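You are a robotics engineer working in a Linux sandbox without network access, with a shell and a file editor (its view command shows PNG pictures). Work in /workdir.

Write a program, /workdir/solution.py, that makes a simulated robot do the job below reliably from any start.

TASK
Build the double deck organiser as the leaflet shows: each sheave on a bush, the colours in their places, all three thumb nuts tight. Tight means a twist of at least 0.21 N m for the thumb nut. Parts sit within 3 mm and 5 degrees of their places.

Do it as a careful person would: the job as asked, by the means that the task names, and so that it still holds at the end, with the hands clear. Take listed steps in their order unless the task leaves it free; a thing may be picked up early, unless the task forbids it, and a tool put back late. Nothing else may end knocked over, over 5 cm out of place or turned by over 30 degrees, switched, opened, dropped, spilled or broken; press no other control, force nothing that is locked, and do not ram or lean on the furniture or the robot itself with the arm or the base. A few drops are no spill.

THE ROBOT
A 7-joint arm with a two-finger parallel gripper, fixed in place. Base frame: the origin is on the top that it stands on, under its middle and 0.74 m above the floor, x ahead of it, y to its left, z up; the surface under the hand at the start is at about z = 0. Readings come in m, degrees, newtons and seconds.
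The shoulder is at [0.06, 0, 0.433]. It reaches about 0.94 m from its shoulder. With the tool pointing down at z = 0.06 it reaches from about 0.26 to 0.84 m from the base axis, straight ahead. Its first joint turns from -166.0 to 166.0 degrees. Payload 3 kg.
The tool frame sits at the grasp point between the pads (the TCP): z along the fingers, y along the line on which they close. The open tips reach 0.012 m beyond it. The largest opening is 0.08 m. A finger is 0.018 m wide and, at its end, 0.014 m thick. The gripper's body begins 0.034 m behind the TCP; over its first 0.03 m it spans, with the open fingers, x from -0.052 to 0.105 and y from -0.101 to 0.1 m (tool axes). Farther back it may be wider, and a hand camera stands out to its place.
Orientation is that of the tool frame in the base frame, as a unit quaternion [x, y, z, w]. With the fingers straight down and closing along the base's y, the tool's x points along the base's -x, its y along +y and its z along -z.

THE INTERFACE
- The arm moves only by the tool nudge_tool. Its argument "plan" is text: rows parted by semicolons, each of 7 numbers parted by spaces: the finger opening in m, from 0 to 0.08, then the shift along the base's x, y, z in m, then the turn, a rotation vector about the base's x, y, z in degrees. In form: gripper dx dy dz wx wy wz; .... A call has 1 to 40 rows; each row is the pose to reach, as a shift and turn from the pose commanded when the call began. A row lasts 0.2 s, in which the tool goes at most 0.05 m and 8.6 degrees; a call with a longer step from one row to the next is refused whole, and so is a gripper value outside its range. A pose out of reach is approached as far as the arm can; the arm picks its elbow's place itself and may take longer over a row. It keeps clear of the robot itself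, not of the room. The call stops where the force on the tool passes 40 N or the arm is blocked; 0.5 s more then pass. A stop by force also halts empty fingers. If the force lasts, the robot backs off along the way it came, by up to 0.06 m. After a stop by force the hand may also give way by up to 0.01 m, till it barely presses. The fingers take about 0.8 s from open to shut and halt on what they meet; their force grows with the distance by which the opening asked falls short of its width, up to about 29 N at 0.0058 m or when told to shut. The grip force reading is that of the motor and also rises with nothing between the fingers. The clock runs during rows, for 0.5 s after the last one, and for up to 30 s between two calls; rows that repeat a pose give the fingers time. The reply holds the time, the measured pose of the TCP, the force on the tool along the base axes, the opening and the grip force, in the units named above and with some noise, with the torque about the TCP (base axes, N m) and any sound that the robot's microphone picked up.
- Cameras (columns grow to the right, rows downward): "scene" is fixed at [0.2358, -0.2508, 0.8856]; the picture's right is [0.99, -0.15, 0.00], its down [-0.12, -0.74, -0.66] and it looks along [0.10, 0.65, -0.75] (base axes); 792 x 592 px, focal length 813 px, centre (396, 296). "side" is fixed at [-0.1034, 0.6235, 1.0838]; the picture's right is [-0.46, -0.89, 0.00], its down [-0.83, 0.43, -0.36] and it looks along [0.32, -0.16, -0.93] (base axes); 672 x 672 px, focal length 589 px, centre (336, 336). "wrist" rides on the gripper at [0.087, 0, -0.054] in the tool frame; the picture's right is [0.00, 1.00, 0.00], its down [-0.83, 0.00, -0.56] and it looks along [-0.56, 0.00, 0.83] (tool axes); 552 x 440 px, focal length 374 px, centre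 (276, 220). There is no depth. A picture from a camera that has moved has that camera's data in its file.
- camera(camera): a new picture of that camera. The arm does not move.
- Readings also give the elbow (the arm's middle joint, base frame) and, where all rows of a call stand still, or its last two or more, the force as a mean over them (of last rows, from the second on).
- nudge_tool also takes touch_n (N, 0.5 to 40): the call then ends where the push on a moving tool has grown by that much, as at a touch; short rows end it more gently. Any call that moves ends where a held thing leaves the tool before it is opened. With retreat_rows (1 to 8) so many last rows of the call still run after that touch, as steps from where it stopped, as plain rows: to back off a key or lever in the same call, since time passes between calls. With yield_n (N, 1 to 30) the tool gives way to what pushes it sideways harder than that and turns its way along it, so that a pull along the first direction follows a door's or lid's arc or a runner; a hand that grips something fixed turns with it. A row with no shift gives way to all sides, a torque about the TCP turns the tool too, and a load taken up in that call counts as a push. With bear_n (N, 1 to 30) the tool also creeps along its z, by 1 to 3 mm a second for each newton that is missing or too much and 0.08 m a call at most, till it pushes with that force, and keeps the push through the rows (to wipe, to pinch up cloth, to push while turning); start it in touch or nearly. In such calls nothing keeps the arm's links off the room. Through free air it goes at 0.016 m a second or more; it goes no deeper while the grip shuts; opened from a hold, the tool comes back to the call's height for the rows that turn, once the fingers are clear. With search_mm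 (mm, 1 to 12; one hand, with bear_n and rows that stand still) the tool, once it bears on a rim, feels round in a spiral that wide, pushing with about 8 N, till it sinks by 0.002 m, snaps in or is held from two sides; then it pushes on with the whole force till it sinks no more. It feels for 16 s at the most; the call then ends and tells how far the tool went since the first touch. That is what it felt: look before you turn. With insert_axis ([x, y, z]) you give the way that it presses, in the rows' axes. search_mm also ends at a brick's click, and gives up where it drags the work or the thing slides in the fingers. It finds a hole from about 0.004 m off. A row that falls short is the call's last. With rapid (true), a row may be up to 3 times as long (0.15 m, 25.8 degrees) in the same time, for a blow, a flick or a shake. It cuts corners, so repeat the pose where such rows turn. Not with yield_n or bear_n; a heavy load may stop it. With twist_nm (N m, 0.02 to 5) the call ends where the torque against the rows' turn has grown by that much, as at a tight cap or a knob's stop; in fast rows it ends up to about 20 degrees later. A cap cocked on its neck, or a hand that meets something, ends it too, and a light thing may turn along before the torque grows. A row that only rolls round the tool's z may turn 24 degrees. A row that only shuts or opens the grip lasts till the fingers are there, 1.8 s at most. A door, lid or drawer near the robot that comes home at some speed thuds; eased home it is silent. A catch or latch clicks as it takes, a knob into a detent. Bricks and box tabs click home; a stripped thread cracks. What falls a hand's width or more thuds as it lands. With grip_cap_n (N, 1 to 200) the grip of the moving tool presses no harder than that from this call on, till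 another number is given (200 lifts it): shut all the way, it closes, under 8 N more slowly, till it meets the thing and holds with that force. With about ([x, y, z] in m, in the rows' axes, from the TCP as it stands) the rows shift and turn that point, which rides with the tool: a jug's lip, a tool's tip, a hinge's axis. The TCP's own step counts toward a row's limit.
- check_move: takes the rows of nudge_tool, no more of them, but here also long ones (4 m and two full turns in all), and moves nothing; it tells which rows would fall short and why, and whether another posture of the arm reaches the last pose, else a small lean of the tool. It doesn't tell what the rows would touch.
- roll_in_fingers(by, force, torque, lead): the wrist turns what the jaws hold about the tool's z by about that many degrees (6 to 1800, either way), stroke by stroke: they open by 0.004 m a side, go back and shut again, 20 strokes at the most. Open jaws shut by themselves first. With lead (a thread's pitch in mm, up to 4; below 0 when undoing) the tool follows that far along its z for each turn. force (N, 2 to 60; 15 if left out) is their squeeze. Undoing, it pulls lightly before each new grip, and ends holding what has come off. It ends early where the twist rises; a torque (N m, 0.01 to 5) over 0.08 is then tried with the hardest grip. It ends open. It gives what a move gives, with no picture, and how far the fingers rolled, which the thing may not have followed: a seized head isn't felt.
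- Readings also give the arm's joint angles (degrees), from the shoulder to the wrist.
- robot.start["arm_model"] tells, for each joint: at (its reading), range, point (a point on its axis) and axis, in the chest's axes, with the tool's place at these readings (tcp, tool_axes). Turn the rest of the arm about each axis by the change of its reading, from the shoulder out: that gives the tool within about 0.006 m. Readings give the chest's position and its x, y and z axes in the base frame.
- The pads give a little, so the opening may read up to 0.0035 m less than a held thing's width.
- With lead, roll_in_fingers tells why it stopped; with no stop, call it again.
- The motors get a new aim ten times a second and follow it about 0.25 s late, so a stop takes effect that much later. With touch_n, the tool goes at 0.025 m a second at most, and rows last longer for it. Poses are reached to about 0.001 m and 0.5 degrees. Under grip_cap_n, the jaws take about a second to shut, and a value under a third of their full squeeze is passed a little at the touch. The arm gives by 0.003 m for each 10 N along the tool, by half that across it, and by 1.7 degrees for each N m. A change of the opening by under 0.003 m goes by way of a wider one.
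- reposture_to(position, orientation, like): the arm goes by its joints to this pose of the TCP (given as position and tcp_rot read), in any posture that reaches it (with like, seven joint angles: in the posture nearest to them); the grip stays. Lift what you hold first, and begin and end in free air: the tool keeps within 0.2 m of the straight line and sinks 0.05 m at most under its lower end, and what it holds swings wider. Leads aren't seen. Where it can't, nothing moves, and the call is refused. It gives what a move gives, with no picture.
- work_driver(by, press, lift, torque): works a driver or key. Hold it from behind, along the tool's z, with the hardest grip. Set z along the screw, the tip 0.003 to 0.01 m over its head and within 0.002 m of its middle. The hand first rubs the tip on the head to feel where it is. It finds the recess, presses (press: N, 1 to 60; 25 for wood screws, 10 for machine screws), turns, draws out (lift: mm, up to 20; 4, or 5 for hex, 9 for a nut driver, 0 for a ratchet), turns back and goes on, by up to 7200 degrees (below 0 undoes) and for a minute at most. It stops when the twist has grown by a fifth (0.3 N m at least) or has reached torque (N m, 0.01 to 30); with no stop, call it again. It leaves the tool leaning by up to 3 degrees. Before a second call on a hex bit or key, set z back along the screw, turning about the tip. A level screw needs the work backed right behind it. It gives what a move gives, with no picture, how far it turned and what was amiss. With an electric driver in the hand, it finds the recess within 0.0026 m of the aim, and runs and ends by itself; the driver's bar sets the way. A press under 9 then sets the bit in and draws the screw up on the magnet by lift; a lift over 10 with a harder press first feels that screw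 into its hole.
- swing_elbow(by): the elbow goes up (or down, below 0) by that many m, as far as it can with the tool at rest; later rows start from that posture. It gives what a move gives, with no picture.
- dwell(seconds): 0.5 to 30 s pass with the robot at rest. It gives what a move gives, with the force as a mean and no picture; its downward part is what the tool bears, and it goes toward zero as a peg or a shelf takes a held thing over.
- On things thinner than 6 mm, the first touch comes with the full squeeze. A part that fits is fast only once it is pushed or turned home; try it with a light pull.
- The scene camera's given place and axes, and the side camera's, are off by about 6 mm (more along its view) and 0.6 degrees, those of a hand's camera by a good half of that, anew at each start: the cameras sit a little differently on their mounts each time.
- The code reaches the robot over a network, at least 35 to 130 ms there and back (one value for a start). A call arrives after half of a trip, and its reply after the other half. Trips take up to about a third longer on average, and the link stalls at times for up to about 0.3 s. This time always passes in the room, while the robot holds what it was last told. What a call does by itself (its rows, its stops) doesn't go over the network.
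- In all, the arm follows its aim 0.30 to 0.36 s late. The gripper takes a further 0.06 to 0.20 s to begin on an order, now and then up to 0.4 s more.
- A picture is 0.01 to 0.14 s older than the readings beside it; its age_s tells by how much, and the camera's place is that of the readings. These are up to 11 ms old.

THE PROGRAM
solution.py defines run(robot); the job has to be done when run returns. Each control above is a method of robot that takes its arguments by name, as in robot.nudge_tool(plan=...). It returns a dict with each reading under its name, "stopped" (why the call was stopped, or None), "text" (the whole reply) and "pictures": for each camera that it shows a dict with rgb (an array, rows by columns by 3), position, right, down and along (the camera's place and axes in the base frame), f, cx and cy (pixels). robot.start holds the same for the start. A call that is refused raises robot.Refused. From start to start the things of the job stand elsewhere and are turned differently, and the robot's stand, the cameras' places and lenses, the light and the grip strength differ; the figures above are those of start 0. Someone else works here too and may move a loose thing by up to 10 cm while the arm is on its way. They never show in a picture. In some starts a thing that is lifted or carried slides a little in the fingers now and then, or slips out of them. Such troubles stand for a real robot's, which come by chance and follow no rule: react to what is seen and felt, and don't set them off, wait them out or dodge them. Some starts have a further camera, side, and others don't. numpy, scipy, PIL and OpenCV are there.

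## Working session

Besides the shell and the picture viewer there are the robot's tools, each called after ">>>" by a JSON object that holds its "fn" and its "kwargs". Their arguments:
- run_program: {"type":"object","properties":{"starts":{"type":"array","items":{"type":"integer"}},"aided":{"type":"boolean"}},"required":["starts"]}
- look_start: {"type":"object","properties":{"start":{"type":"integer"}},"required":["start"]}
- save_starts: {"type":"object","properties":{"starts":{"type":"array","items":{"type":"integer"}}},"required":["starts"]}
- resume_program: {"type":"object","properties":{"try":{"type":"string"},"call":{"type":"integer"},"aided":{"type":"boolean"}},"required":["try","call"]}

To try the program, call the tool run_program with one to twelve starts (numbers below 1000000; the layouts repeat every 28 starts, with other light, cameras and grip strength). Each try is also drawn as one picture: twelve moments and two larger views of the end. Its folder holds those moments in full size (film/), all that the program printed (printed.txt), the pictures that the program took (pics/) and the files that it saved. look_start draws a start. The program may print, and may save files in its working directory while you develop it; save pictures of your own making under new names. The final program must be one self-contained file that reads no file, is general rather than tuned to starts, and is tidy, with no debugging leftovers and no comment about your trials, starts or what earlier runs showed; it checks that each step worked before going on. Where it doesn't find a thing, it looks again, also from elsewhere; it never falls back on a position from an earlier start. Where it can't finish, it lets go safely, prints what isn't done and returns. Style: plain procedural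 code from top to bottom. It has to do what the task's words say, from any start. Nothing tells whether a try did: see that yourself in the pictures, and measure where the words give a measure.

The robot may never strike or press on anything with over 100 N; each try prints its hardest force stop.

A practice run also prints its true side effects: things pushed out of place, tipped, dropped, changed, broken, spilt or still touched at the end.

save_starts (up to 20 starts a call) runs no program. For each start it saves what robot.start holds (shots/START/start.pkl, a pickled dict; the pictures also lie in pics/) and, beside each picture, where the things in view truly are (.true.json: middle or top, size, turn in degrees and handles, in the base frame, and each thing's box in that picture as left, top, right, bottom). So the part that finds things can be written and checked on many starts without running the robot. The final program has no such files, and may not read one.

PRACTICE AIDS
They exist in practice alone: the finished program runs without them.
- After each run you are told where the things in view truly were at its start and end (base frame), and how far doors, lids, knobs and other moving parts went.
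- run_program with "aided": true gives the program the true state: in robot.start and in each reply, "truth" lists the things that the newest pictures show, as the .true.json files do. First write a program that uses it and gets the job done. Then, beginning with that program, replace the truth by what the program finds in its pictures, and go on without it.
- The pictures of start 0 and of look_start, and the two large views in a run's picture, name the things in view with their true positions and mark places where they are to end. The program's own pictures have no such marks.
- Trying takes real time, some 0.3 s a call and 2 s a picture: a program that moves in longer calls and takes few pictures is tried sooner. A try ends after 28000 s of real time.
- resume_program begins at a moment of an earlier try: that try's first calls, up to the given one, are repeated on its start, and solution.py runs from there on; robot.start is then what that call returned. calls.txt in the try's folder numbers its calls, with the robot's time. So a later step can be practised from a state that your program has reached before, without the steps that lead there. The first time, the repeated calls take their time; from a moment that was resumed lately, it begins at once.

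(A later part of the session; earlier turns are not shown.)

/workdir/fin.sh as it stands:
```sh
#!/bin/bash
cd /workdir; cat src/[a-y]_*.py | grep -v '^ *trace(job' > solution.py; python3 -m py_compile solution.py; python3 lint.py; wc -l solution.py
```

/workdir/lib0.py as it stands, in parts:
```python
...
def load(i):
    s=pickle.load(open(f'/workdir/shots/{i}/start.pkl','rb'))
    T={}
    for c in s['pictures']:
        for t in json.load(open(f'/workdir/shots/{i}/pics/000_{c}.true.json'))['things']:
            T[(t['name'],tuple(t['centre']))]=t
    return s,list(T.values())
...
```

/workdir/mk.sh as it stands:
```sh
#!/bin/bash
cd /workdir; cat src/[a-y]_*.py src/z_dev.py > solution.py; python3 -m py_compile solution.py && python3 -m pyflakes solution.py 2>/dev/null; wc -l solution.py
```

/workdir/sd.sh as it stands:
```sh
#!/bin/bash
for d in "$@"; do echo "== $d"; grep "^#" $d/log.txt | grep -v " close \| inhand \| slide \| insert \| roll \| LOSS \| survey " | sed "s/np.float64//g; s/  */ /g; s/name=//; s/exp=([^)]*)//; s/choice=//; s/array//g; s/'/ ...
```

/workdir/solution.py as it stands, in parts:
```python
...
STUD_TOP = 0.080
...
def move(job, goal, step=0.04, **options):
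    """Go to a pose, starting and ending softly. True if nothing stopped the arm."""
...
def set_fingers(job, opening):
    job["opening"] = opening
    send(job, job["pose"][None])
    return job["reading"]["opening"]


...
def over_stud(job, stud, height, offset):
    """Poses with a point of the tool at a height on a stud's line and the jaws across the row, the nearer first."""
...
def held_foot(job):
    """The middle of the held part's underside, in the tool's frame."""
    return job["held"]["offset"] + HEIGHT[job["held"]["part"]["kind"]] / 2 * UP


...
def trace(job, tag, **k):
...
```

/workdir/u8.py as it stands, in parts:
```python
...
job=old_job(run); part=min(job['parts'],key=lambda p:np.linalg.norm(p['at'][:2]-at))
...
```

>>> {"fn": "run_program", "kwargs": {"starts": [200,202,209,212,213,214,215,216,217,218], "aided": true}}

```text
start 200: the program ran to its end; ended at 1691 s after 690 calls; force stops 0; side effects: none; picture: runs/036_start200/film.png
truly, at the start (base frame, m): axle bush middle [0.327, 0.633, 0.008], turned -56.0 degrees; red sheave middle [0.386, 0.255, 0.007], turned 141.0 degrees; axle bush middle [0.107, 0.48, 0.008], turned -169.0 degrees; white sheave middle [0.307, 0.184, 0.007], turned 1.0 degrees; axle bush middle [0.086, 0.672, 0.008], turned 142.0 degrees; green sheave middle [0.205, 0.159, 0.007], turned -86.0 degrees; middle plate middle [0.194, 0.427, 0.017], turned -93.0 degrees; axle bush middle [0.111, 0.424, 0.008], turned -47.0 degrees; yellow sheave middle [0.249, 0.258, 0.007], turned -63.0 degrees; axle bush middle [0.11, 0.622, 0.008], turned 114.0 degrees; blue sheave middle [0.058, 0.328, 0.007], turned 128.0 degrees; axle bush middle [0.367, 0.621, 0.008], turned -8.0 degrees; black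 sheave middle [0.177, 0.626, 0.007], turned -179.0 degrees; cover plate middle [0.268, 0.424, 0.017], turned -93.0 degrees; thumb nut middle [0.253, 0.671, 0.008], turned 52.0 degrees; thumb nut middle [0.277, 0.595, 0.008], turned 142.0 degrees
truly, at the end (base frame, m): 
the bush left the fingers
the white sheave left the fingers
the organiser is built and its nuts are tight

start 202: the program ran to its end; ended at 1347 s after 529 calls; force stops 0; side effects: none; picture: runs/036_start202/film.png
truly, at the start (base frame, m): axle bush middle [0.432, 0.535, 0.008], turned -130.0 degrees; red sheave middle [0.206, 0.277, 0.007], turned -77.0 degrees; axle bush middle [0.107, 0.358, 0.008], turned -75.0 degrees; white sheave middle [0.301, 0.257, 0.007], turned -112.0 degrees; axle bush middle [0.259, 0.342, 0.008], turned 44.0 degrees; green sheave middle [0.092, 0.263, 0.007], turned -60.0 degrees; middle plate middle [0.205, 0.475, 0.017], turned -91.0 degrees; axle bush middle [0.081, 0.675, 0.008], turned -147.0 degrees; yellow sheave middle [0.238, 0.165, 0.007], turned -47.0 degrees; axle bush middle [0.387, 0.599, 0.008], turned 68.0 degrees; blue sheave middle [0.417, 0.245, 0.007], turned 164.0 degrees; axle bush middle [0.173, 0.682, 0.008], turned 15.0 degrees; black sheave middle [0.037, 0.518, 0.007], turned 58.0 degrees; cover plate middle [0.279, 0.473, 0.017], turned -91.0 degrees; thumb nut middle [0.201, 0.624, 0.008], turned -48.0 degrees; thumb nut middle [0.442, 0.452, 0.008], turned 110.0 degrees
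truly, at the end (base frame, m): axle bush middle [0.375, 0.488, 0.029], turned -50.0 degrees; red sheave middle [0.374, 0.488, 0.029], turned -77.0 degrees; axle bush middle [0.375, 0.488, 0.05], turned -76.0 degrees; white sheave middle [0.375, 0.426, 0.029], turned -112.0 degrees; axle bush middle [0.375, 0.425, 0.029], turned 60.0 degrees; green sheave middle [0.375, 0.364, 0.029], turned -93.0 degrees; middle plate middle [0.375, 0.425, 0.04], turned -90.0 degrees; axle bush middle [0.375, 0.364, 0.05], turned -147.0 degrees; yellow sheave middle [0.375, 0.488, 0.05], turned 108.0 degrees; axle bush middle [0.375, 0.363, 0.029], turned 31.0 degrees; blue sheave middle [0.375, 0.426, 0.05], turned -87.0 degrees; axle bush middle [0.375, 0.426, 0.05], turned 19.0 degrees; black sheave middle [0.374, 0.364, 0.05], turned 58.0 degrees; cover plate middle [0.374, 0.426, 0.061], turned -90.0 degrees; thumb nut middle [0.375, 0.363, 0.071], turned -71.0 degrees; thumb nut middle [0.375, 0.487, 0.071], turned 176.0 degrees
the organiser is built and its nuts are tight

start 209: the program ran to its end; ended at 1956 s after 873 calls; force stops 0; side effects: none; picture: runs/036_start209/film.png
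truly, at the start (base frame, m): axle bush middle [0.535, -0.35, 0.008], turned 24.0 degrees; red sheave middle [0.495, -0.226, 0.007], turned 89.0 degrees; axle bush middle [0.564, -0.013, 0.008], turned 150.0 degrees; white sheave middle [0.191, -0.366, 0.007], turned -148.0 degrees; axle bush middle [0.517, -0.062, 0.008], turned 107.0 degrees; green sheave middle [0.368, -0.013, 0.007], turned -57.0 degrees; middle plate middle [0.299, -0.131, 0.017], turned -173.0 degrees; axle bush middle [0.511, -0.003, 0.008], turned -124.0 degrees; yellow sheave middle [0.142, -0.257, 0.007], turned -166.0 degrees; axle bush middle [0.61, -0.187, 0.008], turned 115.0 degrees; blue sheave middle [0.161, -0.068, 0.007], turned 177.0 degrees; axle bush middle [0.332, -0.382, 0.008], turned -169.0 degrees; black sheave middle [0.265, -0.006, 0.007], turned 72.0 degrees; cover plate middle [0.308, -0.204, 0.017], turned -173.0 degrees; thumb nut middle [0.57, -0.303, 0.008], turned 104.0 degrees; thumb nut middle [0.515, -0.16, 0.008], turned 82.0 degrees
truly, at the end (base frame, m): axle bush middle [0.375, -0.325, 0.029], turned -21.0 degrees; red sheave middle [0.438, -0.325, 0.029], turned 69.0 degrees; axle bush middle [0.312, -0.325, 0.05], turned 150.0 degrees; white sheave middle [0.375, -0.324, 0.029], turned -101.0 degrees; axle bush middle [0.437, -0.325, 0.05], turned 106.0 degrees; green sheave middle [0.313, -0.324, 0.029], turned -57.0 degrees; middle plate middle [0.375, -0.324, 0.04], turned 180.0 degrees; axle bush middle [0.375, -0.325, 0.05], turned -105.0 degrees; yellow sheave middle [0.436, -0.326, 0.05], turned -32.0 degrees; axle bush middle [0.313, -0.325, 0.029], turned 117.0 degrees; blue sheave middle [0.374, -0.325, 0.05], turned 26.0 degrees;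 axle bush middle [0.437, -0.325, 0.029], turned -84.0 degrees; black sheave middle [0.312, -0.325, 0.05], turned -61.0 degrees; cover plate middle [0.374, -0.325, 0.061], turned 180.0 degrees; thumb nut middle [0.437, -0.325, 0.071], turned 100.0 degrees; thumb nut middle [0.375, -0.325, 0.071], turned 71.0 degrees
the white sheave left the fingers
the bush left the fingers
the bush left the fingers
the blue sheave left the fingers
the nut left the fingers
the organiser is built and its nuts are tight

start 212: the program ran to its end; ended at 1393 s after 562 calls; force stops 0; side effects: none; picture: runs/036_start212/film.png
truly, at the start (base frame, m): axle bush middle [0.361, 0.02, 0.008], turned -4.0 degrees; red sheave middle [0.467, -0.093, 0.007], turned -108.0 degrees; axle bush middle [0.393, 0.208, 0.008], turned 114.0 degrees; white sheave middle [0.354, -0.129, 0.007], turned -39.0 degrees; axle bush middle [0.562, 0.222, 0.008], turned -31.0 degrees; green sheave middle [0.309, -0.051, 0.007], turned 140.0 degrees; middle plate middle [0.432, 0.154, 0.017], turned -136.0 degrees; axle bush middle [0.609, 0.202, 0.008], turned 135.0 degrees; yellow sheave middle [0.298, 0.24, 0.007], turned -12.0 degrees; axle bush middle [0.421, 0.278, 0.008], turned 132.0 degrees; blue sheave middle [0.418, -0.206, 0.007], turned -152.0 degrees; axle bush middle [0.73, 0.155, 0.008], turned 95.0 degrees; black sheave middle [0.298, 0.066, 0.007], turned -147.0 degrees; cover plate middle [0.483, 0.101, 0.017], turned -136.0 degrees; thumb nut middle [0.805, 0.181, 0.008], turned 75.0 degrees; thumb nut middle [0.652, 0.327, 0.008], turned 64.0 degrees
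truly, at the end (base frame, m): axle bush middle [0.521, -0.008, 0.05], turned -54.0 degrees; red sheave middle [0.61, 0.08, 0.029], turned -152.0 degrees; axle bush middle [0.609, 0.079, 0.05], turned 39.0 degrees; white sheave middle [0.565, 0.036, 0.029], turned -169.0 degrees; axle bush middle [0.565, 0.036, 0.029], turned -31.0 degrees; green sheave middle [0.522, -0.008, 0.029], turned -70.0 degrees; middle plate middle [0.565, 0.036, 0.04], turned -135.0 degrees; axle bush middle [0.61, 0.079, 0.03], turned 154.0 degrees; yellow sheave middle [0.609, 0.08, 0.05], turned -12.0 degrees; blue sheave middle [0.566, 0.036, 0.05], turned -142.0 degrees; axle bush middle [0.522, -0.008, 0.029], turned 60.0 degrees; black sheave middle [0.521, -0.008, 0.05], turned -147.0 degrees; cover plate middle [0.566, 0.035, 0.061], turned -135.0 degrees; thumb nut middle [0.566, 0.035, 0.071], turned -50.0 degrees; thumb nut middle [0.522, -0.009, 0.071], turned 33.0 degrees; thumb nut middle [0.61, 0.079, 0.071], turned 134.0 degrees
the organiser is built and its nuts are tight

start 213: the program ran to its end; ended at 1349 s after 496 calls; force stops 0; side effects: none; picture: runs/036_start213/film.png
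truly, at the start (base frame, m): axle bush middle [0.122, 0.551, 0.008], turned -33.0 degrees; red sheave middle [0.039, 0.486, 0.007], turned 0.0 degrees; axle bush middle [0.432, 0.661, 0.008], turned 106.0 degrees; white sheave middle [0.469, 0.136, 0.007], turned -58.0 degrees; axle bush middle [0.204, 0.219, 0.008], turned 133.0 degrees; green sheave middle [0.083, 0.309, 0.007], turned -156.0 degrees; middle plate middle [0.193, 0.473, 0.017], turned -84.0 degrees; axle bush middle [0.37, 0.639, 0.008], turned -4.0 degrees; yellow sheave middle [0.27, 0.297, 0.007], turned 38.0 degrees; axle bush middle [0.289, 0.678, 0.008], turned -63.0 degrees; blue sheave middle [0.378, 0.226, 0.007], turned -147.0 degrees; axle bush middle [0.169, 0.638, 0.008], turned 1.0 degrees; black sheave middle [0.276, 0.179, 0.007], turned -131.0 degrees; cover plate middle [0.266, 0.481, 0.017], turned -84.0 degrees; thumb nut middle [0.05, 0.597, 0.008], turned -26.0 degrees; thumb nut middle [0.361, 0.593, 0.008], turned -122.0 degrees
truly, at the end (base frame, m): axle bush middle [0.375, 0.425, 0.05], turned -63.0 degrees; red sheave middle [0.375, 0.487, 0.029], turned 0.0 degrees; axle bush middle [0.375, 0.425, 0.029], turned 90.0 degrees; white sheave middle [0.375, 0.425, 0.029], turned -34.0 degrees; green sheave middle [0.375, 0.363, 0.029], turned 65.0 degrees; middle plate middle [0.375, 0.426, 0.04], turned -90.0 degrees; axle bush middle [0.375, 0.487, 0.03], turned -9.0 degrees; yellow sheave middle [0.375, 0.487, 0.05], turned 43.0 degrees; axle bush middle [0.375, 0.487, 0.05], turned -44.0 degrees; blue sheave middle [0.375, 0.426, 0.05], turned -177.0 degrees; axle bush middle [0.375, 0.363, 0.05], turned 2.0 degrees; black sheave middle [0.375, 0.363, 0.05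], turned -121.0 degrees; cover plate middle [0.375, 0.425, 0.061], turned -90.0 degrees; thumb nut middle [0.375, 0.363, 0.071], turned -48.0 degrees; thumb nut middle [0.375, 0.487, 0.071], turned -118.0 degrees; thumb nut middle [0.375, 0.425, 0.071], turned -40.0 degrees
the organiser is built and its nuts are tight

start 214: the program ran to its end; ended at 1435 s after 538 calls; force stops 0; side effects: none; picture: runs/036_start214/film.png
truly, at the start (base frame, m): axle bush middle [0.058, 0.574, 0.008], turned 108.0 degrees; red sheave middle [0.234, 0.255, 0.007], turned 19.0 degrees; axle bush middle [0.328, 0.7, 0.008], turned -93.0 degrees; white sheave middle [0.475, 0.158, 0.007], turned 122.0 degrees; axle bush middle [0.071, 0.67, 0.008], turned 123.0 degrees; green sheave middle [0.082, 0.384, 0.007], turned 152.0 degrees; middle plate middle [0.188, 0.425, 0.017], turned -90.0 degrees; axle bush middle [0.341, 0.621, 0.008], turned 19.0 degrees; yellow sheave middle [0.318, 0.215, 0.007], turned -162.0 degrees; axle bush middle [0.316, 0.386, 0.008], turned -98.0 degrees; blue sheave middle [0.421, 0.27, 0.007], turned 59.0 degrees; axle bush middle [0.155, 0.589, 0.008], turned 7.0 degrees; black sheave middle [0.086, 0.471, 0.007], turned -40.0 degrees; cover plate middle [0.262, 0.425, 0.017], turned -90.0 degrees; thumb nut middle [0.431, 0.404, 0.008], turned -29.0 degrees; thumb nut middle [0.329, 0.564, 0.008], turned -45.0 degrees
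truly, at the end (base frame, m): axle bush middle [0.375, 0.425, 0.05], turned 107.0 degrees; red sheave middle [0.375, 0.487, 0.029], turned 19.0 degrees; axle bush middle [0.375, 0.487, 0.05], turned -32.0 degrees; white sheave middle [0.375, 0.426, 0.029], turned 123.0 degrees; axle bush middle [0.375, 0.363, 0.05], turned 123.0 degrees; green sheave middle [0.374, 0.363, 0.029], turned 152.0 degrees; middle plate middle [0.375, 0.425, 0.04], turned -90.0 degrees; axle bush middle [0.375, 0.425, 0.029], turned 20.0 degrees; yellow sheave middle [0.375, 0.488, 0.05], turned -132.0 degrees; axle bush middle [0.375, 0.487, 0.029], turned 179.0 degrees; blue sheave middle [0.375, 0.425, 0.05], turned 168.0 degrees; axle bush middle [0.375, 0.363, 0.029], turned 6.0 degrees; black sheave middle [0.375, 0.364, 0.05], turned -40.0 degrees; cover plate middle [0.375, 0.426, 0.061], turned -90.0 degrees; thumb nut middle [0.375, 0.487, 0.071], turned 36.0 degrees; thumb nut middle [0.375, 0.425, 0.071], turned -70.0 degrees
the organiser is built and its nuts are tight

start 215: the program ran to its end; ended at 1500 s after 607 calls; force stops 0; side effects: none; picture: runs/036_start215/film.png
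truly, at the start (base frame, m): axle bush middle [0.567, 0.407, 0.008], turned 11.0 degrees; red sheave middle [0.339, 0.042, 0.007], turned 124.0 degrees; axle bush middle [0.588, -0.031, 0.008], turned 8.0 degrees; white sheave middle [0.466, -0.253, 0.007], turned 71.0 degrees; axle bush middle [0.396, 0.384, 0.008], turned -156.0 degrees; green sheave middle [0.348, 0.269, 0.007], turned -76.0 degrees; middle plate middle [0.459, 0.184, 0.017], turned -133.0 degrees; axle bush middle [0.446, 0.332, 0.008], turned 13.0 degrees; yellow sheave middle [0.369, -0.103, 0.007], turned -126.0 degrees; axle bush middle [0.565, 0.261, 0.008], turned 116.0 degrees; blue sheave middle [0.428, -0.153, 0.007], turned 68.0 degrees; axle bush middle [0.674, 0.166, 0.008], turned -15.0 degrees; black sheave middle [0.25, 0.093, 0.007], turned 151.0 degrees; cover plate middle [0.513, 0.133, 0.017], turned -133.0 degrees; thumb nut middle [0.713, 0.203, 0.008], turned -91.0 degrees; thumb nut middle [0.748, 0.133, 0.008], turned 147.0 degrees
truly, at the end (base frame, m): axle bush middle [0.566, 0.036, 0.05], turned 16.0 degrees; red sheave middle [0.61, 0.08, 0.029], turned 124.0 degrees; axle bush middle [0.61, 0.08, 0.029], turned 99.0 degrees; white sheave middle [0.566, 0.035, 0.029], turned 91.0 degrees; axle bush middle [0.522, -0.009, 0.05], turned -126.0 degrees; green sheave middle [0.522, -0.008, 0.029], turned -77.0 degrees; middle plate middle [0.566, 0.036, 0.04], turned -135.0 degrees; axle bush middle [0.61, 0.079, 0.05], turned 167.0 degrees; yellow sheave middle [0.61, 0.079, 0.05], turned 19.0 degrees; axle bush middle [0.522, -0.008, 0.029], turned 116.0 degrees; blue sheave middle [0.565, 0.036, 0.05], turned 124.0 degrees; axle bush middle [0.566, 0.035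, 0.029], turned -6.0 degrees; black sheave middle [0.522, -0.009, 0.05], turned 32.0 degrees; cover plate middle [0.566, 0.035, 0.061], turned -135.0 degrees; thumb nut middle [0.566, 0.035, 0.071], turned 37.0 degrees; thumb nut middle [0.61, 0.079, 0.071], turned -158.0 degrees
the bush left the fingers
the nut left the fingers
the organiser is built and its nuts are tight

start 216: the program ran to its end; ended at 1499 s after 600 calls; force stops 0; side effects: none; picture: runs/036_start216/film.png
truly, at the start (base frame, m): axle bush middle [0.067, 0.603, 0.008], turned 58.0 degrees; red sheave middle [0.512, 0.159, 0.007], turned 91.0 degrees; axle bush middle [0.439, 0.475, 0.008], turned -65.0 degrees; white sheave middle [0.43, 0.159, 0.007], turned -102.0 degrees; axle bush middle [0.093, 0.446, 0.008], turned -35.0 degrees; green sheave middle [0.115, 0.304, 0.007], turned -125.0 degrees; middle plate middle [0.195, 0.444, 0.017], turned -95.0 degrees; axle bush middle [0.217, 0.597, 0.008], turned -172.0 degrees; yellow sheave middle [0.324, 0.154, 0.007], turned -124.0 degrees; axle bush middle [0.355, 0.68, 0.008], turned -117.0 degrees; blue sheave middle [0.381, 0.266, 0.007], turned 81.0 degrees; axle bush middle [0.329, 0.64, 0.008], turned -96.0 degrees; black sheave middle [0.226, 0.255, 0.007], turned 60.0 degrees; cover plate middle [0.268, 0.438, 0.017], turned -95.0 degrees; thumb nut middle [0.067, 0.545, 0.008], turned -126.0 degrees; thumb nut middle [0.381, 0.604, 0.008], turned -19.0 degrees
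truly, at the end (base frame, m): axle bush middle [0.375, 0.363, 0.05], turned 58.0 degrees; red sheave middle [0.375, 0.488, 0.029], turned 168.0 degrees; axle bush middle [0.375, 0.488, 0.029], turned 19.0 degrees; white sheave middle [0.374, 0.426, 0.029], turned -101.0 degrees; axle bush middle [0.374, 0.425, 0.05], turned -36.0 degrees; green sheave middle [0.375, 0.363, 0.029], turned 105.0 degrees; middle plate middle [0.374, 0.426, 0.04], turned -90.0 degrees; axle bush middle [0.375, 0.363, 0.029], turned -172.0 degrees; yellow sheave middle [0.374, 0.487, 0.05], turned -2.0 degrees; axle bush middle [0.374, 0.487, 0.05], turned -117.0 degrees; blue sheave middle [0.374, 0.425, 0.05], turned 81.0 degrees; axle bush middle [0.374, 0.425, 0.029], turned -96.0 degrees; black sheave middle [0.374, 0.364, 0.05], turned 59.0 degrees; cover plate middle [0.374, 0.426, 0.061], turned -90.0 degrees; thumb nut middle [0.375, 0.363, 0.071], turned -149.0 degrees; thumb nut middle [0.375, 0.425, 0.071], turned -76.0 degrees
the organiser is built and its nuts are tight

start 217: the program ran to its end; ended at 1265 s after 482 calls; force stops 0; side effects: none; picture: runs/036_start217/film.png
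truly, at the start (base frame, m): axle bush middle [0.332, -0.611, 0.008], turned -108.0 degrees; red sheave middle [0.035, -0.329, 0.007], turned -44.0 degrees; axle bush middle [0.265, -0.577, 0.008], turned -161.0 degrees; white sheave middle [0.177, -0.334, 0.007], turned 137.0 degrees; axle bush middle [0.233, -0.365, 0.008], turned 52.0 degrees; green sheave middle [0.007, -0.242, 0.007], turned 147.0 degrees; middle plate middle [0.156, -0.429, 0.017], turned 128.0 degrees; axle bush middle [0.332, -0.438, 0.008], turned 120.0 degrees; yellow sheave middle [-0.062, -0.3, 0.007], turned 131.0 degrees; axle bush middle [0.278, -0.402, 0.008], turned 62.0 degrees; blue sheave middle [-0.101, -0.406, 0.007], turned -88.0 degrees; axle bush middle [0.258, -0.676, 0.008], turned 77.0 degrees; black sheave middle [0.128, -0.231, 0.007], turned 159.0 degrees; cover plate middle [0.098, -0.475, 0.017], turned 128.0 degrees; thumb nut middle [0.176, -0.667, 0.008], turned -42.0 degrees; thumb nut middle [0.299, -0.536, 0.008], turned 180.0 degrees
truly, at the end (base frame, m): axle bush middle [0.036, -0.566, 0.05], turned -108.0 degrees; red sheave middle [0.079, -0.61, 0.029], turned -44.0 degrees; axle bush middle [0.079, -0.61, 0.03], turned -121.0 degrees; white sheave middle [0.035, -0.566, 0.029], turned -163.0 degrees; axle bush middle [-0.008, -0.522, 0.029], turned 52.0 degrees; green sheave middle [-0.009, -0.523, 0.029], turned 147.0 degrees; middle plate middle [0.035, -0.565, 0.04], turned 135.0 degrees; axle bush middle [-0.008, -0.522, 0.05], turned 120.0 degrees; yellow sheave middle [0.08, -0.61, 0.05], turned 126.0 degrees; axle bush middle [0.079, -0.61, 0.05], turned 62.0 degrees; blue sheave middle [0.036, -0.565, 0.05], turned -119.0 degrees;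 axle bush middle [0.035, -0.566, 0.029], turned 76.0 degrees; black sheave middle [-0.008, -0.522, 0.05], turned 148.0 degrees; cover plate middle [0.036, -0.565, 0.061], turned 135.0 degrees; thumb nut middle [0.036, -0.566, 0.071], turned -49.0 degrees; thumb nut middle [-0.008, -0.522, 0.071], turned 154.0 degrees
the organiser is built and its nuts are tight

start 218: the program ran to its end; ended at 1309 s after 507 calls; force stops 0; side effects: none; picture: runs/036_start218/film.png
truly, at the start (base frame, m): axle bush middle [0.131, 0.282, 0.008], turned 108.0 degrees; red sheave middle [0.082, 0.419, 0.007], turned 98.0 degrees; axle bush middle [0.176, 0.677, 0.008], turned 177.0 degrees; white sheave middle [0.47, 0.133, 0.007], turned -54.0 degrees; axle bush middle [0.181, 0.623, 0.008], turned -174.0 degrees; green sheave middle [0.414, 0.247, 0.007], turned 168.0 degrees; middle plate middle [0.188, 0.425, 0.017], turned -90.0 degrees; axle bush middle [0.335, 0.59, 0.008], turned -120.0 degrees; yellow sheave middle [0.263, 0.27, 0.007], turned 95.0 degrees; axle bush middle [0.119, 0.627, 0.008], turned 122.0 degrees; blue sheave middle [0.356, 0.165, 0.007], turned -141.0 degrees; axle bush middle [0.321, 0.371, 0.008], turned 15.0 degrees; black sheave middle [0.185, 0.27, 0.007], turned -90.0 degrees; cover plate middle [0.262, 0.425, 0.017], turned -90.0 degrees; thumb nut middle [0.229, 0.556, 0.008], turned -117.0 degrees; thumb nut middle [0.254, 0.645, 0.008], turned 29.0 degrees
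truly, at the end (base frame, m): axle bush middle [0.375, 0.488, 0.05], turned 75.0 degrees; red sheave middle [0.376, 0.488, 0.029], turned 98.0 degrees; axle bush middle [0.375, 0.426, 0.05], turned 180.0 degrees; white sheave middle [0.376, 0.425, 0.029], turned -39.0 degrees; axle bush middle [0.375, 0.363, 0.029], turned 37.0 degrees; green sheave middle [0.375, 0.364, 0.029], turned -157.0 degrees; middle plate middle [0.375, 0.425, 0.04], turned -90.0 degrees; axle bush middle [0.375, 0.425, 0.029], turned -120.0 degrees; yellow sheave middle [0.375, 0.488, 0.05], turned 130.0 degrees; axle bush middle [0.375, 0.363, 0.05], turned 122.0 degrees; blue sheave middle [0.375, 0.426, 0.05], turned -131.0 degrees; axle bush middle [0.375, 0.487, 0.029], turned -76.0 degrees; black sheave middle [0.374, 0.363, 0.05], turned -90.0 degrees; cover plate middle [0.375, 0.425, 0.061], turned -90.0 degrees; thumb nut middle [0.375, 0.487, 0.071], turned -143.0 degrees; thumb nut middle [0.375, 0.363, 0.071], turned 1.0 degrees
the organiser is built and its nuts are tight
```

View /workdir/runs/036_start200/film.png

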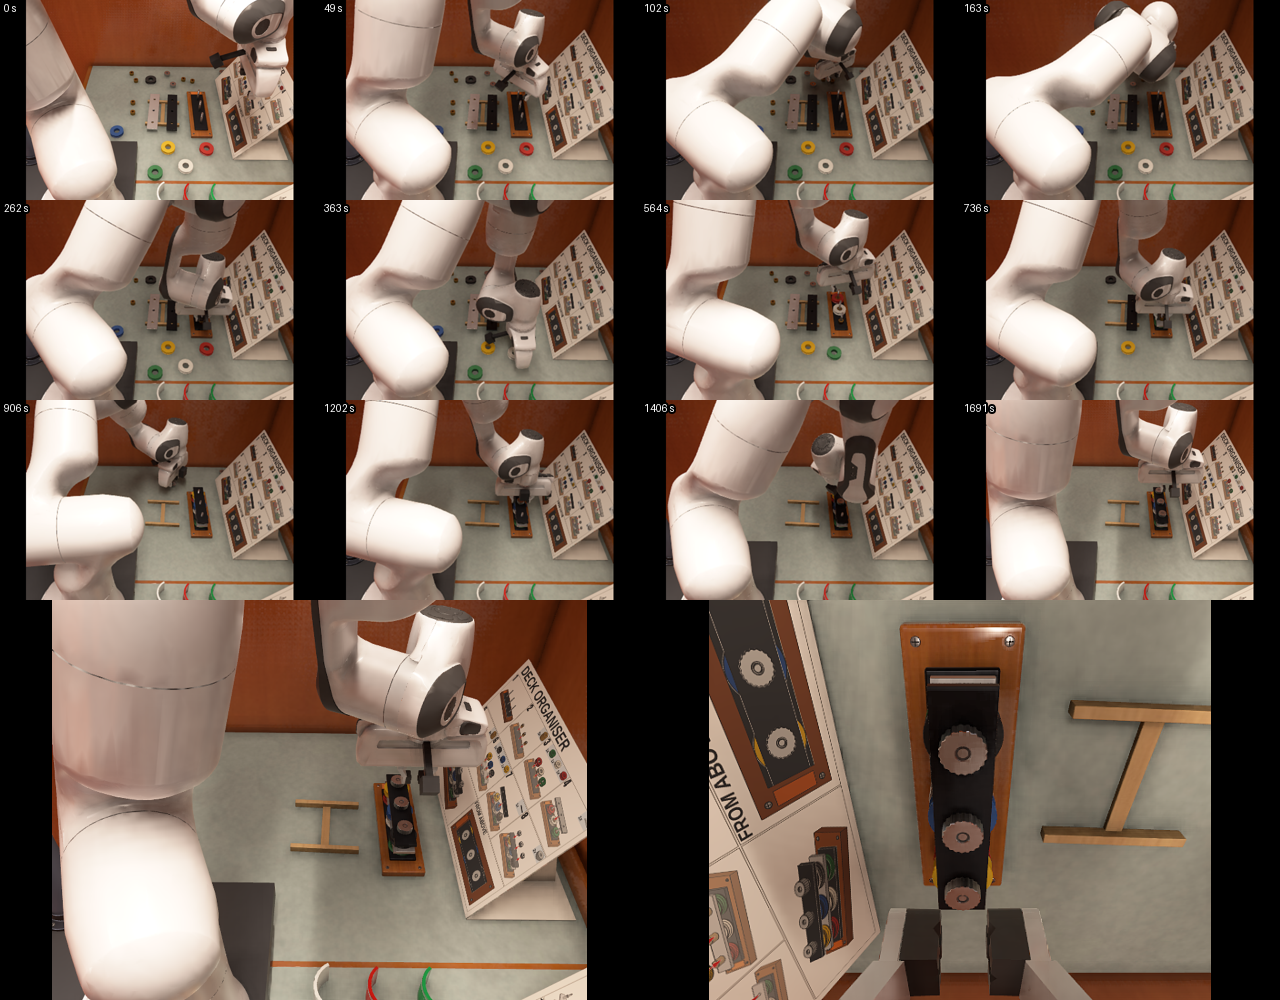

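```bash
cd /workdir; grep -n -A14 'grip name=blue' runs/036_start209/log.txt | cut -c1-200 | head -24; tail -5 runs/036_start200/log.txt | cut -c1-200; grep -h -B2 LOSS runs/036*/log.txt | cut -c1-170
```

```text
458:#97 grip name=blue sheave cost=8.5 width=0.05 opening=0.062 square=False pose=[ 0.1703 -0.068   0.0176 -2.8797 -0.     50.    ]
459-  551 nudge 5 {'touch_n': 6.0} t889/931 [0.1684, -0.0655, 0.0394] F[0.9, 0.0, -0.2] o0.0616 j3 -151 j7 34 el 0.59  
460-  552 nudge 7 {'touch_n': 4.0} t891/933 [0.1708, -0.0687, 0.0171] F[0.3, -0.2, 0.6] o0.0616 j3 -152 j7 36 el 0.56  
461-  553 nudge 1  t893/935 [0.1708, -0.0687, 0.0172] F[-0.2, 0.8, -0.4] o0.0488 j3 -152 j7 36 el 0.56  
462-  554 nudge 7 {'touch_n': 5.0} t895/937 [0.1699, -0.0685, 0.0374] F[0.1, -0.5, -0.6] o0.0488 j3 -149 j7 35 el 0.58  
463-  555 nudge 5 {'touch_n': 5.0} t897/939 [0.1856, -0.0692, 0.0373] F[0.0, 0.4, -1.1] o0.0488 j3 -147 j7 34 el 0.59  
464-  556 nudge 5  t899/941 [0.1847, -0.0695, 0.1024] F[-0.3, -0.3, -0.5] o0.0488 j3 -136 j7 28 el 0.65  
465-  557 nudge 2  t900/942 [0.1859, -0.0693, 0.1199] F[0.5, -0.2, -0.2] o0.0488 j3 -131 j7 25 el 0.67  
466-  559 nudge 11  t904/946 [0.3898, -0.0142, 0.0686] F[0.5, 0.2, -0.2] o0.0488 j3 -134 j7 30 el 0.55  
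467-#98 setdown choice={'cost': np.float64(2.586), 'pose': array([ 0.39 , -0.015,  0.018, -0.   ,  0.   , 50.   ])} lean=50
468-  560 nudge 4 {'touch_n': 6.0} t906/949 [0.3886, -0.0148, 0.0338] F[-1.0, 0.1, -0.5] o0.0488 j3 -137 j7 31 el 0.53  
469-  561 nudge 9 {'touch_n': 3.0} t908/952 [0.3905, -0.0149, 0.0172] F[0.4, 0.4, 0.2] o0.0488 j3 -139 j7 31 el 0.51  
470-  562 nudge 1  t910/954 [0.3913, -0.015, 0.017] F[-0.6, 0.4, 1.5] o0.0574 j3 -139 j7 31 el 0.51  
471-  563 nudge 7  t912/955 [0.3906, -0.0156, 0.0998] F[-0.5, 0.3, 0.2] o0.0574 j3 -131 j7 30 el 0.58  
472-  564 nudge 14  t916/958 [0.3906, -0.016, 0.3612] F[0.9, 1.5, -0.1] o0.0574 j3 -90 j7 18 el 0.72  
--
481:#100 grip name=blue sheave cost=1.3 width=0.05 opening=0.062 square=True pose=[  0.3797  -0.0146   0.015  135.6441  -0.       0.    ]
482-  579 nudge 5 {'touch_n': 6.0} t943/981 [0.3794, -0.0159, 0.0349] F[-0.2, 0.1, 0.4] o0.0617 j3 11 j7 -49 el 0.63  
483-  580 nudge 6 {'touch_n': 4.0} t945/982 [0.3801, -0.0146, 0.0153] F[-0.5, -0.1, -0.8] o0.0617 j3 13 j7 -46 el 0.61  
484-  581 nudge 1  t947/984 [0.3801, -0.0146, 0.0152] F[-0.8, 0.1, 0.0] o0.0494 j3 13 j7 -46 el 0.61  
485-#101 inhand shift=[-0.29 -0.29 -0.  ] score=0.5899999737739563
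486-  583 nudge 7  t950/989 [0.3796, -0.0144, 0.0995] F[0.8, -0.8, -0.2] o0.0 j3 11 j7 -75 el 0.69 stopped in row 7: the held thing left the tool; the commanded pose is now the measured one 
487-#102 LOSS name=blue sheave pose=[  0.38   -0.014   0.1   135.482   0.169   0.193] stuck=False
488-  584 nudge 1  t952/990 [0.3796, -0.0143, 0.0995] F[0.1, -0.2, -0.1] o0.0098 j3 11 j7 -75 el 0.69  
  687 nudge 1  t1684/2109 [0.3756, 0.3625, 0.1082] F[-0.1, 0.0, 0.1] o0.0135 j3 14 j7 -22 el 0.66  
  688 nudge 11 {'touch_n': 6.0} t1687/2115 [0.3747, 0.3639, 0.0914] F[-0.8, 1.0, 4.8] o0.0135 j3 12 j7 -20 el 0.65  
#143 feel name=nut excess=0.4 force=[-0.8, 1.0, 4.8] touched=True
  689 nudge 3  t1689/2119 [0.3749, 0.3628, 0.1204] F[0.0, 0.0, -0.3] o0.0135 j3 15 j7 -22 el 0.67  
  690 nudge 6  t1691/2120 [0.3752, 0.3642, 0.1999] F[-0.8, -0.4, 0.0] o0.0135 j3 25 j7 -30 el 0.72  
  73 nudge 7  t107/135 [0.3671, 0.6204, 0.0997] F[-0.2, -0.8, -1.0] o0.0185 j3 17 j7 -49 el 0.55  
  75 nudge 8  t110/138 [0.3741, 0.4852, 0.1133] F[-0.5, -0.3, 0.4] o0.0 j3 11 j7 -22 el 0.63 stopped in row 8: the held thing left the tool; the commanded pose is now the
#5 LOSS name=bush pose=[ 0.374  0.485  0.113 90.162  0.     0.162] stuck=False
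--
  227 nudge 7  t370/392 [0.342, 0.2348, 0.0991] F[-0.7, -0.5, 0.5] o0.0479 j3 -11 j7 -7 el 0.69  
  229 nudge 10  t372/395 [0.3606, 0.3442, 0.1277] F[-0.7, 0.3, 0.2] o0.0001 j3 -25 j7 18 el 0.68 stopped in row 8: the held thing left the tool; the commanded pose is now
#38 LOSS name=white sheave pose=[ 0.361  0.344  0.128  2.979 -0.229  0.006] stuck=False
--
#32 inhand shift=[ 0.12 -0.14 -0.  ] score=0.41999998688697815
  204 nudge 7  t319/345 [0.1914, -0.3673, 0.0924] F[0.3, -1.0, 0.1] o0.0 j3 10 j7 18 el 0.67 stopped in row 7: the held thing left the tool; the commanded pose is now the
#33 LOSS name=white sheave pose=[  0.191  -0.367   0.092 -50.414   0.104   0.049] stuck=False
--
#61 inhand shift=[-0.41  0.19 -0.  ] score=0.5799999833106995
  324 nudge 7  t514/549 [0.5111, -0.0038, 0.0965] F[0.4, 0.4, 0.0] o0.0003 j3 -3 j7 -8 el 0.67 stopped in row 7: the held thing left the tool; the commanded pose is now t
#62 LOSS name=bush pose=[ 0.511 -0.004  0.096 -0.     0.     0.115] stuck=False
--
#66 inhand shift=[-0.98  0.32  0.  ] score=0.5699999928474426
  354 nudge 7  t554/586 [0.5088, -0.0104, 0.0996] F[0.2, 0.7, 0.5] o0.0001 j3 -36 j7 -19 el 0.64  
#67 LOSS name=bush pose=[  0.509  -0.01    0.1   -28.274   0.      0.   ] stuck=False
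--
#101 inhand shift=[-0.29 -0.29 -0.  ] score=0.5899999737739563
  583 nudge 7  t950/989 [0.3796, -0.0144, 0.0995] F[0.8, -0.8, -0.2] o0.0 j3 11 j7 -75 el 0.69 stopped in row 7: the held thing left the tool; the commanded pose is now t
#102 LOSS name=blue sheave pose=[  0.38   -0.014   0.1   135.482   0.169   0.193] stuck=False
--
  771 nudge 12  t1440/1641 [0.4519, -0.2525, 0.1079] F[-0.7, -0.5, 0.2] o0.0 j3 6 j7 -80 el 0.67  heard=thud 
  772 nudge 12  t1441/1642 [0.4515, -0.2522, 0.1079] F[-0.4, -0.3, 0.1] o0.0 j3 6 j7 -80 el 0.67 stopped in row 2: the held thing left the tool; the commanded pose is now
#141 LOSS name=nut pose=[ 0.452 -0.252  0.108 58.51  -0.356  0.068] stuck=False
--
#46 inhand shift=[-0.55  0.3  -0.  ] score=0.5799999833106995
  238 nudge 7  t368/400 [0.4445, 0.3315, 0.0989] F[-0.4, -1.3, -0.4] o0.0 j3 16 j7 18 el 0.65  heard=thud 
#47 LOSS name=bush pose=[ 0.445  0.332  0.1   45.     0.     0.   ] stuck=False
--
#107 inhand shift=[-0.87  0.56 -0.  ] score=0.6399999856948853
  503 nudge 7  t994/1149 [0.7113, 0.2031, 0.1017] F[-0.2, 0.0, -0.5] o0.0 j3 9 j7 -21 el 0.57 stopped in row 7: the held thing left the tool; the commanded pose is now th
#108 LOSS name=nut pose=[ 0.711  0.203  0.102 44.922  0.     0.   ] stuck=False
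```

```bash
cd /workdir; grep ' feel \| twist ' runs/036_start200/log.txt | sed 's/force=.*//; s/stopped=.*after/after/' | cut -c1-80 | tr '\n' ';'; echo; ls runs/036_start200 | tail -8; python3 - <<'EOF'
import pickle,glob
f=sorted(glob.glob('runs/036_start200/d*.pkl'))[-1]; d=pickle.load(open(f,'rb')); print(f)
for t in d['truth']: print(t['name'],t['centre'],t.get('tilt'))
EOF
```

```text
#12 feel name=bush excess=0.6 ;#19 feel name=bush excess=0.4 ;#25 feel name=bush excess=0.4 ;#31 feel name=red sheave excess=0.2 ;#49 feel name=white sheave excess=0.4 ;#58 feel name=green sheave excess=0.3 ;#64 feel name=middle plate excess=0.4 ;#70 feel name=bush excess=0.2 ;#76 feel name=bush excess=0.3 ;#82 feel name=bush excess=0.4 ;#88 feel name=yellow sheave excess=0.2 ;#94 feel name=blue sheave excess=0.3 ;#100 feel name=black sheave excess=0.4 ;#106 feel name=cover plate excess=0.1 ;  557 roll_ 1 {'force': 25, 'by': 748.1672022394381, 'torque': 0.18, 'lead': 1.2;#115 roll rolled=182.0 stopped=the twist at the wrist rose to the torque asked f;#116 twist before=-0.07 turned=-9.84 after=-0.08;#117 feel name=nut excess=0.3 ;  586 roll_ 1 {'force': 25, 'by': 1065.3873625591634, 'torque': 0.18, 'lead': 1.;#125 roll rolled=181.0 stopped=the twist at the wrist rose to the torque asked f;#126 twist before=-0.02 turned=-32.0 after=0.34;#127 twist before=0.0 turned=-1.46 after=-0.14;#128 feel name=nut excess=0.2 ;  679 roll_ 1 {'force': 25, 'by': 661.5495637919597, 'torque': 0.18, 'lead': 1.2;#141 roll rolled=182.0 stopped=the twist at the wrist rose to the torque asked f;#142 twist before=-0.09 turned=-17.21 after=-0.12;#143 feel name=nut excess=0.4 ;
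d136_inhand.pkl
d137_slide.pkl
film
film.png
log.txt
pics
printed.txt
solution.py
runs/036_start200/d137_slide.pkl
axle bush [0.375, 0.425, 0.03] 0
red sheave [0.375, 0.488, 0.029] 0
axle bush [0.375, 0.487, 0.05] 0
white sheave [0.376, 0.425, 0.029] 180
axle bush [0.375, 0.363, 0.05] 0
green sheave [0.375, 0.363, 0.029] 0
middle plate [0.375, 0.426, 0.04] 0
axle bush [0.375, 0.363, 0.03] 0
yellow sheave [0.375, 0.487, 0.05] 0
axle bush [0.375, 0.425, 0.05] 0
blue sheave [0.375, 0.425, 0.05] 0
axle bush [0.375, 0.487, 0.029] 180
black sheave [0.375, 0.362, 0.05] 0
cover plate [0.375, 0.424, 0.061] 0
thumb nut [0.375, 0.425, 0.071] 0
thumb nut [0.375, 0.487, 0.071] 0
```

```bash
cd /workdir; cat > src/z_stud.py <<'EOF'


# ---- dev only: let each part go on its stud and shut the fingers again
_feel_down = feel_down
def feel_down(job, stud, seat):
    key = len(job["steps"])
    if key not in job.setdefault("slid", set()):
        job["slid"].add(key)
        depth = (0.007, 0.001, 0.004, -0.002)[key % 4]
        move(job, over_stud(job, stud, STUD_TOP - depth, held_foot(job))[0], 0.003, touch_n=8.0)
        set_fingers(job, min(job["held"]["width"] + 0.006, 0.08)); set_fingers(job, 0.0)
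        trace(job, "SLID", name=job["held"]["part"]["name"], depth=depth, opening=job["reading"]["opening"])
    return _feel_down(job, stud, seat)
EOF
./mk.sh; cat src/z_stud.py >> solution.py; python3 -m py_compile solution.py
```

```text
2127 solution.py
```

>>> {"fn": "run_program", "kwargs": {"starts": [219,220], "aided": true}}

```text
start 219: the program ran to its end; ended at 1839 s after 859 calls; force stops 1, the hardest at 40 N; side effects: none; picture: runs/037_start219/film.png
truly, at the start (base frame, m): axle bush middle [0.51, 0.275, 0.008], turned 66.0 degrees; red sheave middle [0.377, 0.003, 0.007], turned -150.0 degrees; axle bush middle [0.82, 0.096, 0.008], turned -143.0 degrees; white sheave middle [0.326, -0.079, 0.007], turned -20.0 degrees; axle bush middle [0.543, 0.248, 0.008], turned 29.0 degrees; green sheave middle [0.212, 0.033, 0.007], turned -108.0 degrees; middle plate middle [0.449, 0.155, 0.017], turned -132.0 degrees; axle bush middle [0.494, 0.376, 0.008], turned -74.0 degrees; yellow sheave middle [0.44, -0.119, 0.007], turned -120.0 degrees; axle bush middle [0.483, 0.324, 0.008], turned 84.0 degrees; blue sheave middle [0.344, 0.229, 0.007], turned 18.0 degrees; axle bush middle [0.416, 0.369, 0.008], turned -69.0 degrees; black sheave middle [0.298, 0.071, 0.007], turned -50.0 degrees; cover plate middle [0.504, 0.105, 0.017], turned -132.0 degrees; thumb nut middle [0.62, 0.355, 0.008], turned -7.0 degrees; thumb nut middle [0.63, 0.207, 0.008], turned 55.0 degrees
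truly, at the end (base frame, m): axle bush middle [0.566, 0.035, 0.029], turned 45.0 degrees; red sheave middle [0.61, 0.078, 0.029], turned -151.0 degrees; axle bush middle [0.522, -0.008, 0.03], turned -143.0 degrees; white sheave middle [0.566, 0.035, 0.029], turned -5.0 degrees; axle bush middle [0.61, 0.079, 0.029], turned 70.0 degrees; green sheave middle [0.522, -0.008, 0.029], turned 89.0 degrees; middle plate middle [0.566, 0.036, 0.04], turned -135.0 degrees; axle bush middle [0.566, 0.036, 0.05], turned -75.0 degrees; yellow sheave middle [0.609, 0.079, 0.05], turned -76.0 degrees; axle bush middle [0.609, 0.079, 0.05], turned 82.0 degrees; blue sheave middle [0.566, 0.036, 0.05], turned 17.0 degrees; axle bush middle [0.522, -0.008, 0.05], turned -70.0 degrees; black sheave middle [0.522, -0.008, 0.05], turned -50.0 degrees; cover plate middle [0.566, 0.036, 0.061], turned -135.0 degrees; thumb nut middle [0.522, -0.009, 0.071], turned -47.0 degrees; thumb nut middle [0.61, 0.079, 0.071], turned -71.0 degrees
the bush left the fingers
the bush slid from the fingers onto its stud
the bush left the fingers
the sheave slid from the fingers onto its stud
the white sheave left the fingers
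the sheave slid from the fingers onto its stud
the plate slid from the fingers onto its stud
the bush slid from the fingers onto its stud
the bush left the fingers
the bush slid from the fingers onto its stud
the yellow sheave left the fingers
the sheave slid from the fingers onto its stud
the black sheave left the fingers
the plate slid from the fingers onto its stud
the nut left the fingers
the nut is stuck
the nut left the fingers
the organiser is built and its nuts are tight

start 220: the program ran to its end; ended at 1862 s after 867 calls; force stops 0; side effects: none; picture: runs/037_start220/film.png
truly, at the start (base frame, m): axle bush middle [0.081, 0.609, 0.008], turned 115.0 degrees; red sheave middle [0.216, 0.193, 0.007], turned -78.0 degrees; axle bush middle [0.323, 0.494, 0.008], turned 128.0 degrees; white sheave middle [0.444, 0.147, 0.007], turned 152.0 degrees; axle bush middle [0.432, 0.279, 0.008], turned -18.0 degrees; green sheave middle [0.071, 0.373, 0.007], turned 50.0 degrees; middle plate middle [0.188, 0.425, 0.017], turned -90.0 degrees; axle bush middle [0.237, 0.579, 0.008], turned 39.0 degrees; yellow sheave middle [0.322, 0.151, 0.007], turned -90.0 degrees; axle bush middle [0.027, 0.519, 0.008], turned 34.0 degrees; blue sheave middle [0.366, 0.231, 0.007], turned 0.0 degrees; axle bush middle [0.435, 0.604, 0.008], turned -3.0 degrees; black sheave middle [0.262, 0.278, 0.007], turned -57.0 degrees; cover plate middle [0.262, 0.425, 0.017], turned -90.0 degrees; thumb nut middle [0.155, 0.568, 0.008], turned 26.0 degrees; thumb nut middle [0.284, 0.663, 0.008], turned 89.0 degrees
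truly, at the end (base frame, m): axle bush middle [0.375, 0.425, 0.05], turned 121.0 degrees; red sheave middle [0.375, 0.488, 0.029], turned -144.0 degrees; axle bush middle [0.375, 0.488, 0.03], turned 32.0 degrees; white sheave middle [0.375, 0.425, 0.029], turned 67.0 degrees; axle bush middle [0.374, 0.425, 0.03], turned 92.0 degrees; green sheave middle [0.375, 0.364, 0.029], turned 51.0 degrees; middle plate middle [0.375, 0.425, 0.04], turned -90.0 degrees; axle bush middle [0.375, 0.488, 0.05], turned 36.0 degrees; yellow sheave middle [0.375, 0.488, 0.05], turned 19.0 degrees; axle bush middle [0.375, 0.364, 0.05], turned 35.0 degrees; blue sheave middle [0.375, 0.425, 0.05], turned 11.0 degrees; axle bush middle [0.375, 0.364, 0.029], turned -28.0 degrees; black sheave middle [0.375, 0.364, 0.05], turned -55.0 degrees; cover plate middle [0.374, 0.425, 0.061], turned -90.0 degrees; thumb nut middle [0.375, 0.363, 0.071], turned 2.0 degrees; thumb nut middle [0.375, 0.425, 0.071], turned -27.0 degrees
the bush left the fingers
the bush slid from the fingers onto its stud
the bush left the fingers
the sheave slid from the fingers onto its stud
the white sheave left the fingers
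the sheave slid from the fingers onto its stud
the middle plate left the fingers
the plate slid from the fingers onto its stud
the bush slid from the fingers onto its stud
the bush left the fingers
the bush slid from the fingers onto its stud
the yellow sheave left the fingers
the sheave slid from the fingers onto its stud
the sheave slid from the fingers onto its stud
the plate slid from the fingers onto its stud
the nut left the fingers
the nut left the fingers
the organiser is built and its nuts are tight
```

```bash
cd /workdir; ./fin.sh; grep -n -B16 -A14 'stuck=True' runs/037_start219/log.txt | cut -c1-190; grep -h -A7 'SLID name=nut' <(W=170 ./sd.sh runs/037_start220)
```

```text
unused top []
long []
words []
2057 solution.py
625-#144 insert name=nut under=0.0769 force=[0.8, 0.1, 2.0] off=[ 0.1 -0.4  5.9]
626-  721 nudge 3 {'bear_n': 8.0, 'search_mm': 5.0} t1261/1338 [0.5655, 0.0349, 0.0931] F[-0.8, -0.5, -0.2] o0.0264 j3 7 j7 -32 el 0.65 stopped in row 3: it sank and bears again, or is held 
627-#145 catch n=1 stopped=stopped in row 3: it sank and bears again, or is held from two sides; the commanded pose is now the measured one under=0.0766
628-  722 nudge 3 {'touch_n': 8.0} t1263/1339 [0.5654, 0.0349, 0.093] F[0.9, 0.6, 0.3] o0.0264 j3 6 j7 -32 el 0.65 stopped in row 3: TOUCH 
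629-#146 insert name=nut under=0.0765 force=[0.9, 0.6, 0.3] off=[-0.1  0.   5.5]
630-  723 nudge 36 {'bear_n': 8.0} t1270/1346 [0.5654, 0.0349, 0.093] F[-2.2, -0.4, 8.6] o0.0264 j3 6 j7 -32 el 0.65  
631-#147 catch n=2 stopped=None under=0.0765
632-  724 nudge 3 {'touch_n': 8.0} t1272/1347 [0.5654, 0.035, 0.0929] F[0.1, 0.4, 0.0] o0.0264 j3 6 j7 -31 el 0.65 stopped in row 3: TOUCH 
633-#148 insert name=nut under=0.0764 force=[0.1, 0.4, 0.0] off=[0.  0.1 5.4]
634-  725 nudge 3 {'bear_n': 8.0, 'search_mm': 5.0} t1278/1354 [0.5655, 0.035, 0.0927] F[1.5, 1.4, 0.3] o0.0264 j3 6 j7 -31 el 0.65 stopped in row 3: it sank and bears again, or is held from
635-#149 catch n=3 stopped=stopped in row 3: it sank and bears again, or is held from two sides; the commanded pose is now the measured one under=0.0762
636-  726 nudge 3 {'touch_n': 8.0} t1279/1356 [0.5655, 0.035, 0.0927] F[-0.1, 1.0, 0.2] o0.0264 j3 6 j7 -31 el 0.65 stopped in row 3: TOUCH 
637-#150 insert name=nut under=0.0762 force=[-0.1, 1.0, 0.2] off=[0.  0.  5.2]
638-  727 nudge 36 {'bear_n': 8.0} t1287/1369 [0.5656, 0.035, 0.0927] F[-3.0, 0.4, 8.0] o0.0264 j3 6 j7 -31 el 0.65  
639-#151 catch n=4 stopped=None under=0.0762
640-  728 nudge 3  t1288/1372 [0.565, 0.0344, 0.0949] F[-0.4, -0.4, -1.1] o0.0263 j3 6 j7 -31 el 0.65 stopped in row 3: the force on the tool passed its limit at 40 N (the readings are from 
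641:#152 LOSS name=nut pose=[ 0.565  0.034  0.095 44.773  0.     0.   ] stuck=True
642-  729 nudge 1  t1290/1373 [0.5651, 0.0344, 0.0949] F[0.0, -0.4, -0.3] o0.0353 j3 6 j7 -31 el 0.65  
643-  730 nudge 2  t1291/1374 [0.5647, 0.0346, 0.1207] F[-0.3, -0.2, -0.3] o0.0353 j3 8 j7 -32 el 0.67  
644-  731 nudge 1  t1292/1375 [0.5648, 0.0346, 0.1207] F[-0.2, -0.1, -0.1] o0.0801 j3 8 j7 -32 el 0.67  
645-  733 nudge 10  t1295/1378 [0.471, -0.0583, 0.2678] F[-1.0, 0.1, 0.9] o0.0801 j3 11 j7 -54 el 0.75  
646-  736 nudge 12  t1298/1381 [0.5998, -0.0928, 0.2666] F[-0.7, 0.1, 0.5] o0.0801 j3 12 j7 -112 el 0.72  
647-  739 nudge 12  t1302/1385 [0.6921, -0.0001, 0.2664] F[0.8, -0.4, -0.2] o0.0801 j3 22 j7 -156 el 0.68  
648-#153 search name=nut place=[0.565 0.034 0.088] 
649-#154 search name=nut place=[0.565 0.034 0.088] (0.5652,0.0356,0.0789 t0 s0.64 err[-45 -43   8] T0)
650-  742 nudge 5  t1309/1397 [0.6455, 0.0132, 0.1962] F[0.3, 0.2, 0.2] o0.0801 j3 20 j7 -152 el 0.67  
651-  745 nudge 12  t1312/1401 [0.5872, -0.0444, 0.1954] F[-0.8, -0.2, -0.2] o0.0801 j3 10 j7 -105 el 0.70  
652-  748 nudge 12  t1316/1404 [0.507, -0.0227, 0.1959] F[-0.1, -0.4, -0.3] o0.0801 j3 1 j7 -48 el 0.73  
653-#155 inspect name=nut n=3 exp=(0.5652,0.0356,0.0789 t0 s0.64 err[-45 -43   8] T0) seen=(0.5658,0.0354,0.0789 t0 s0.65 err[-44 -44   8] T0)
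654-  751 nudge 6  t1319/1408 [0.5648, 0.0368, 0.1274] F[0.2, -0.5, -0.3] o0.0801 j3 2 j7 -40 el 0.67  
655-  752 nudge 1  t1320/1409 [0.5648, 0.0367, 0.1274] F[0.5, 0.1, 0.1] o0.0801 j3 2 j7 -40 el 0.67  
```

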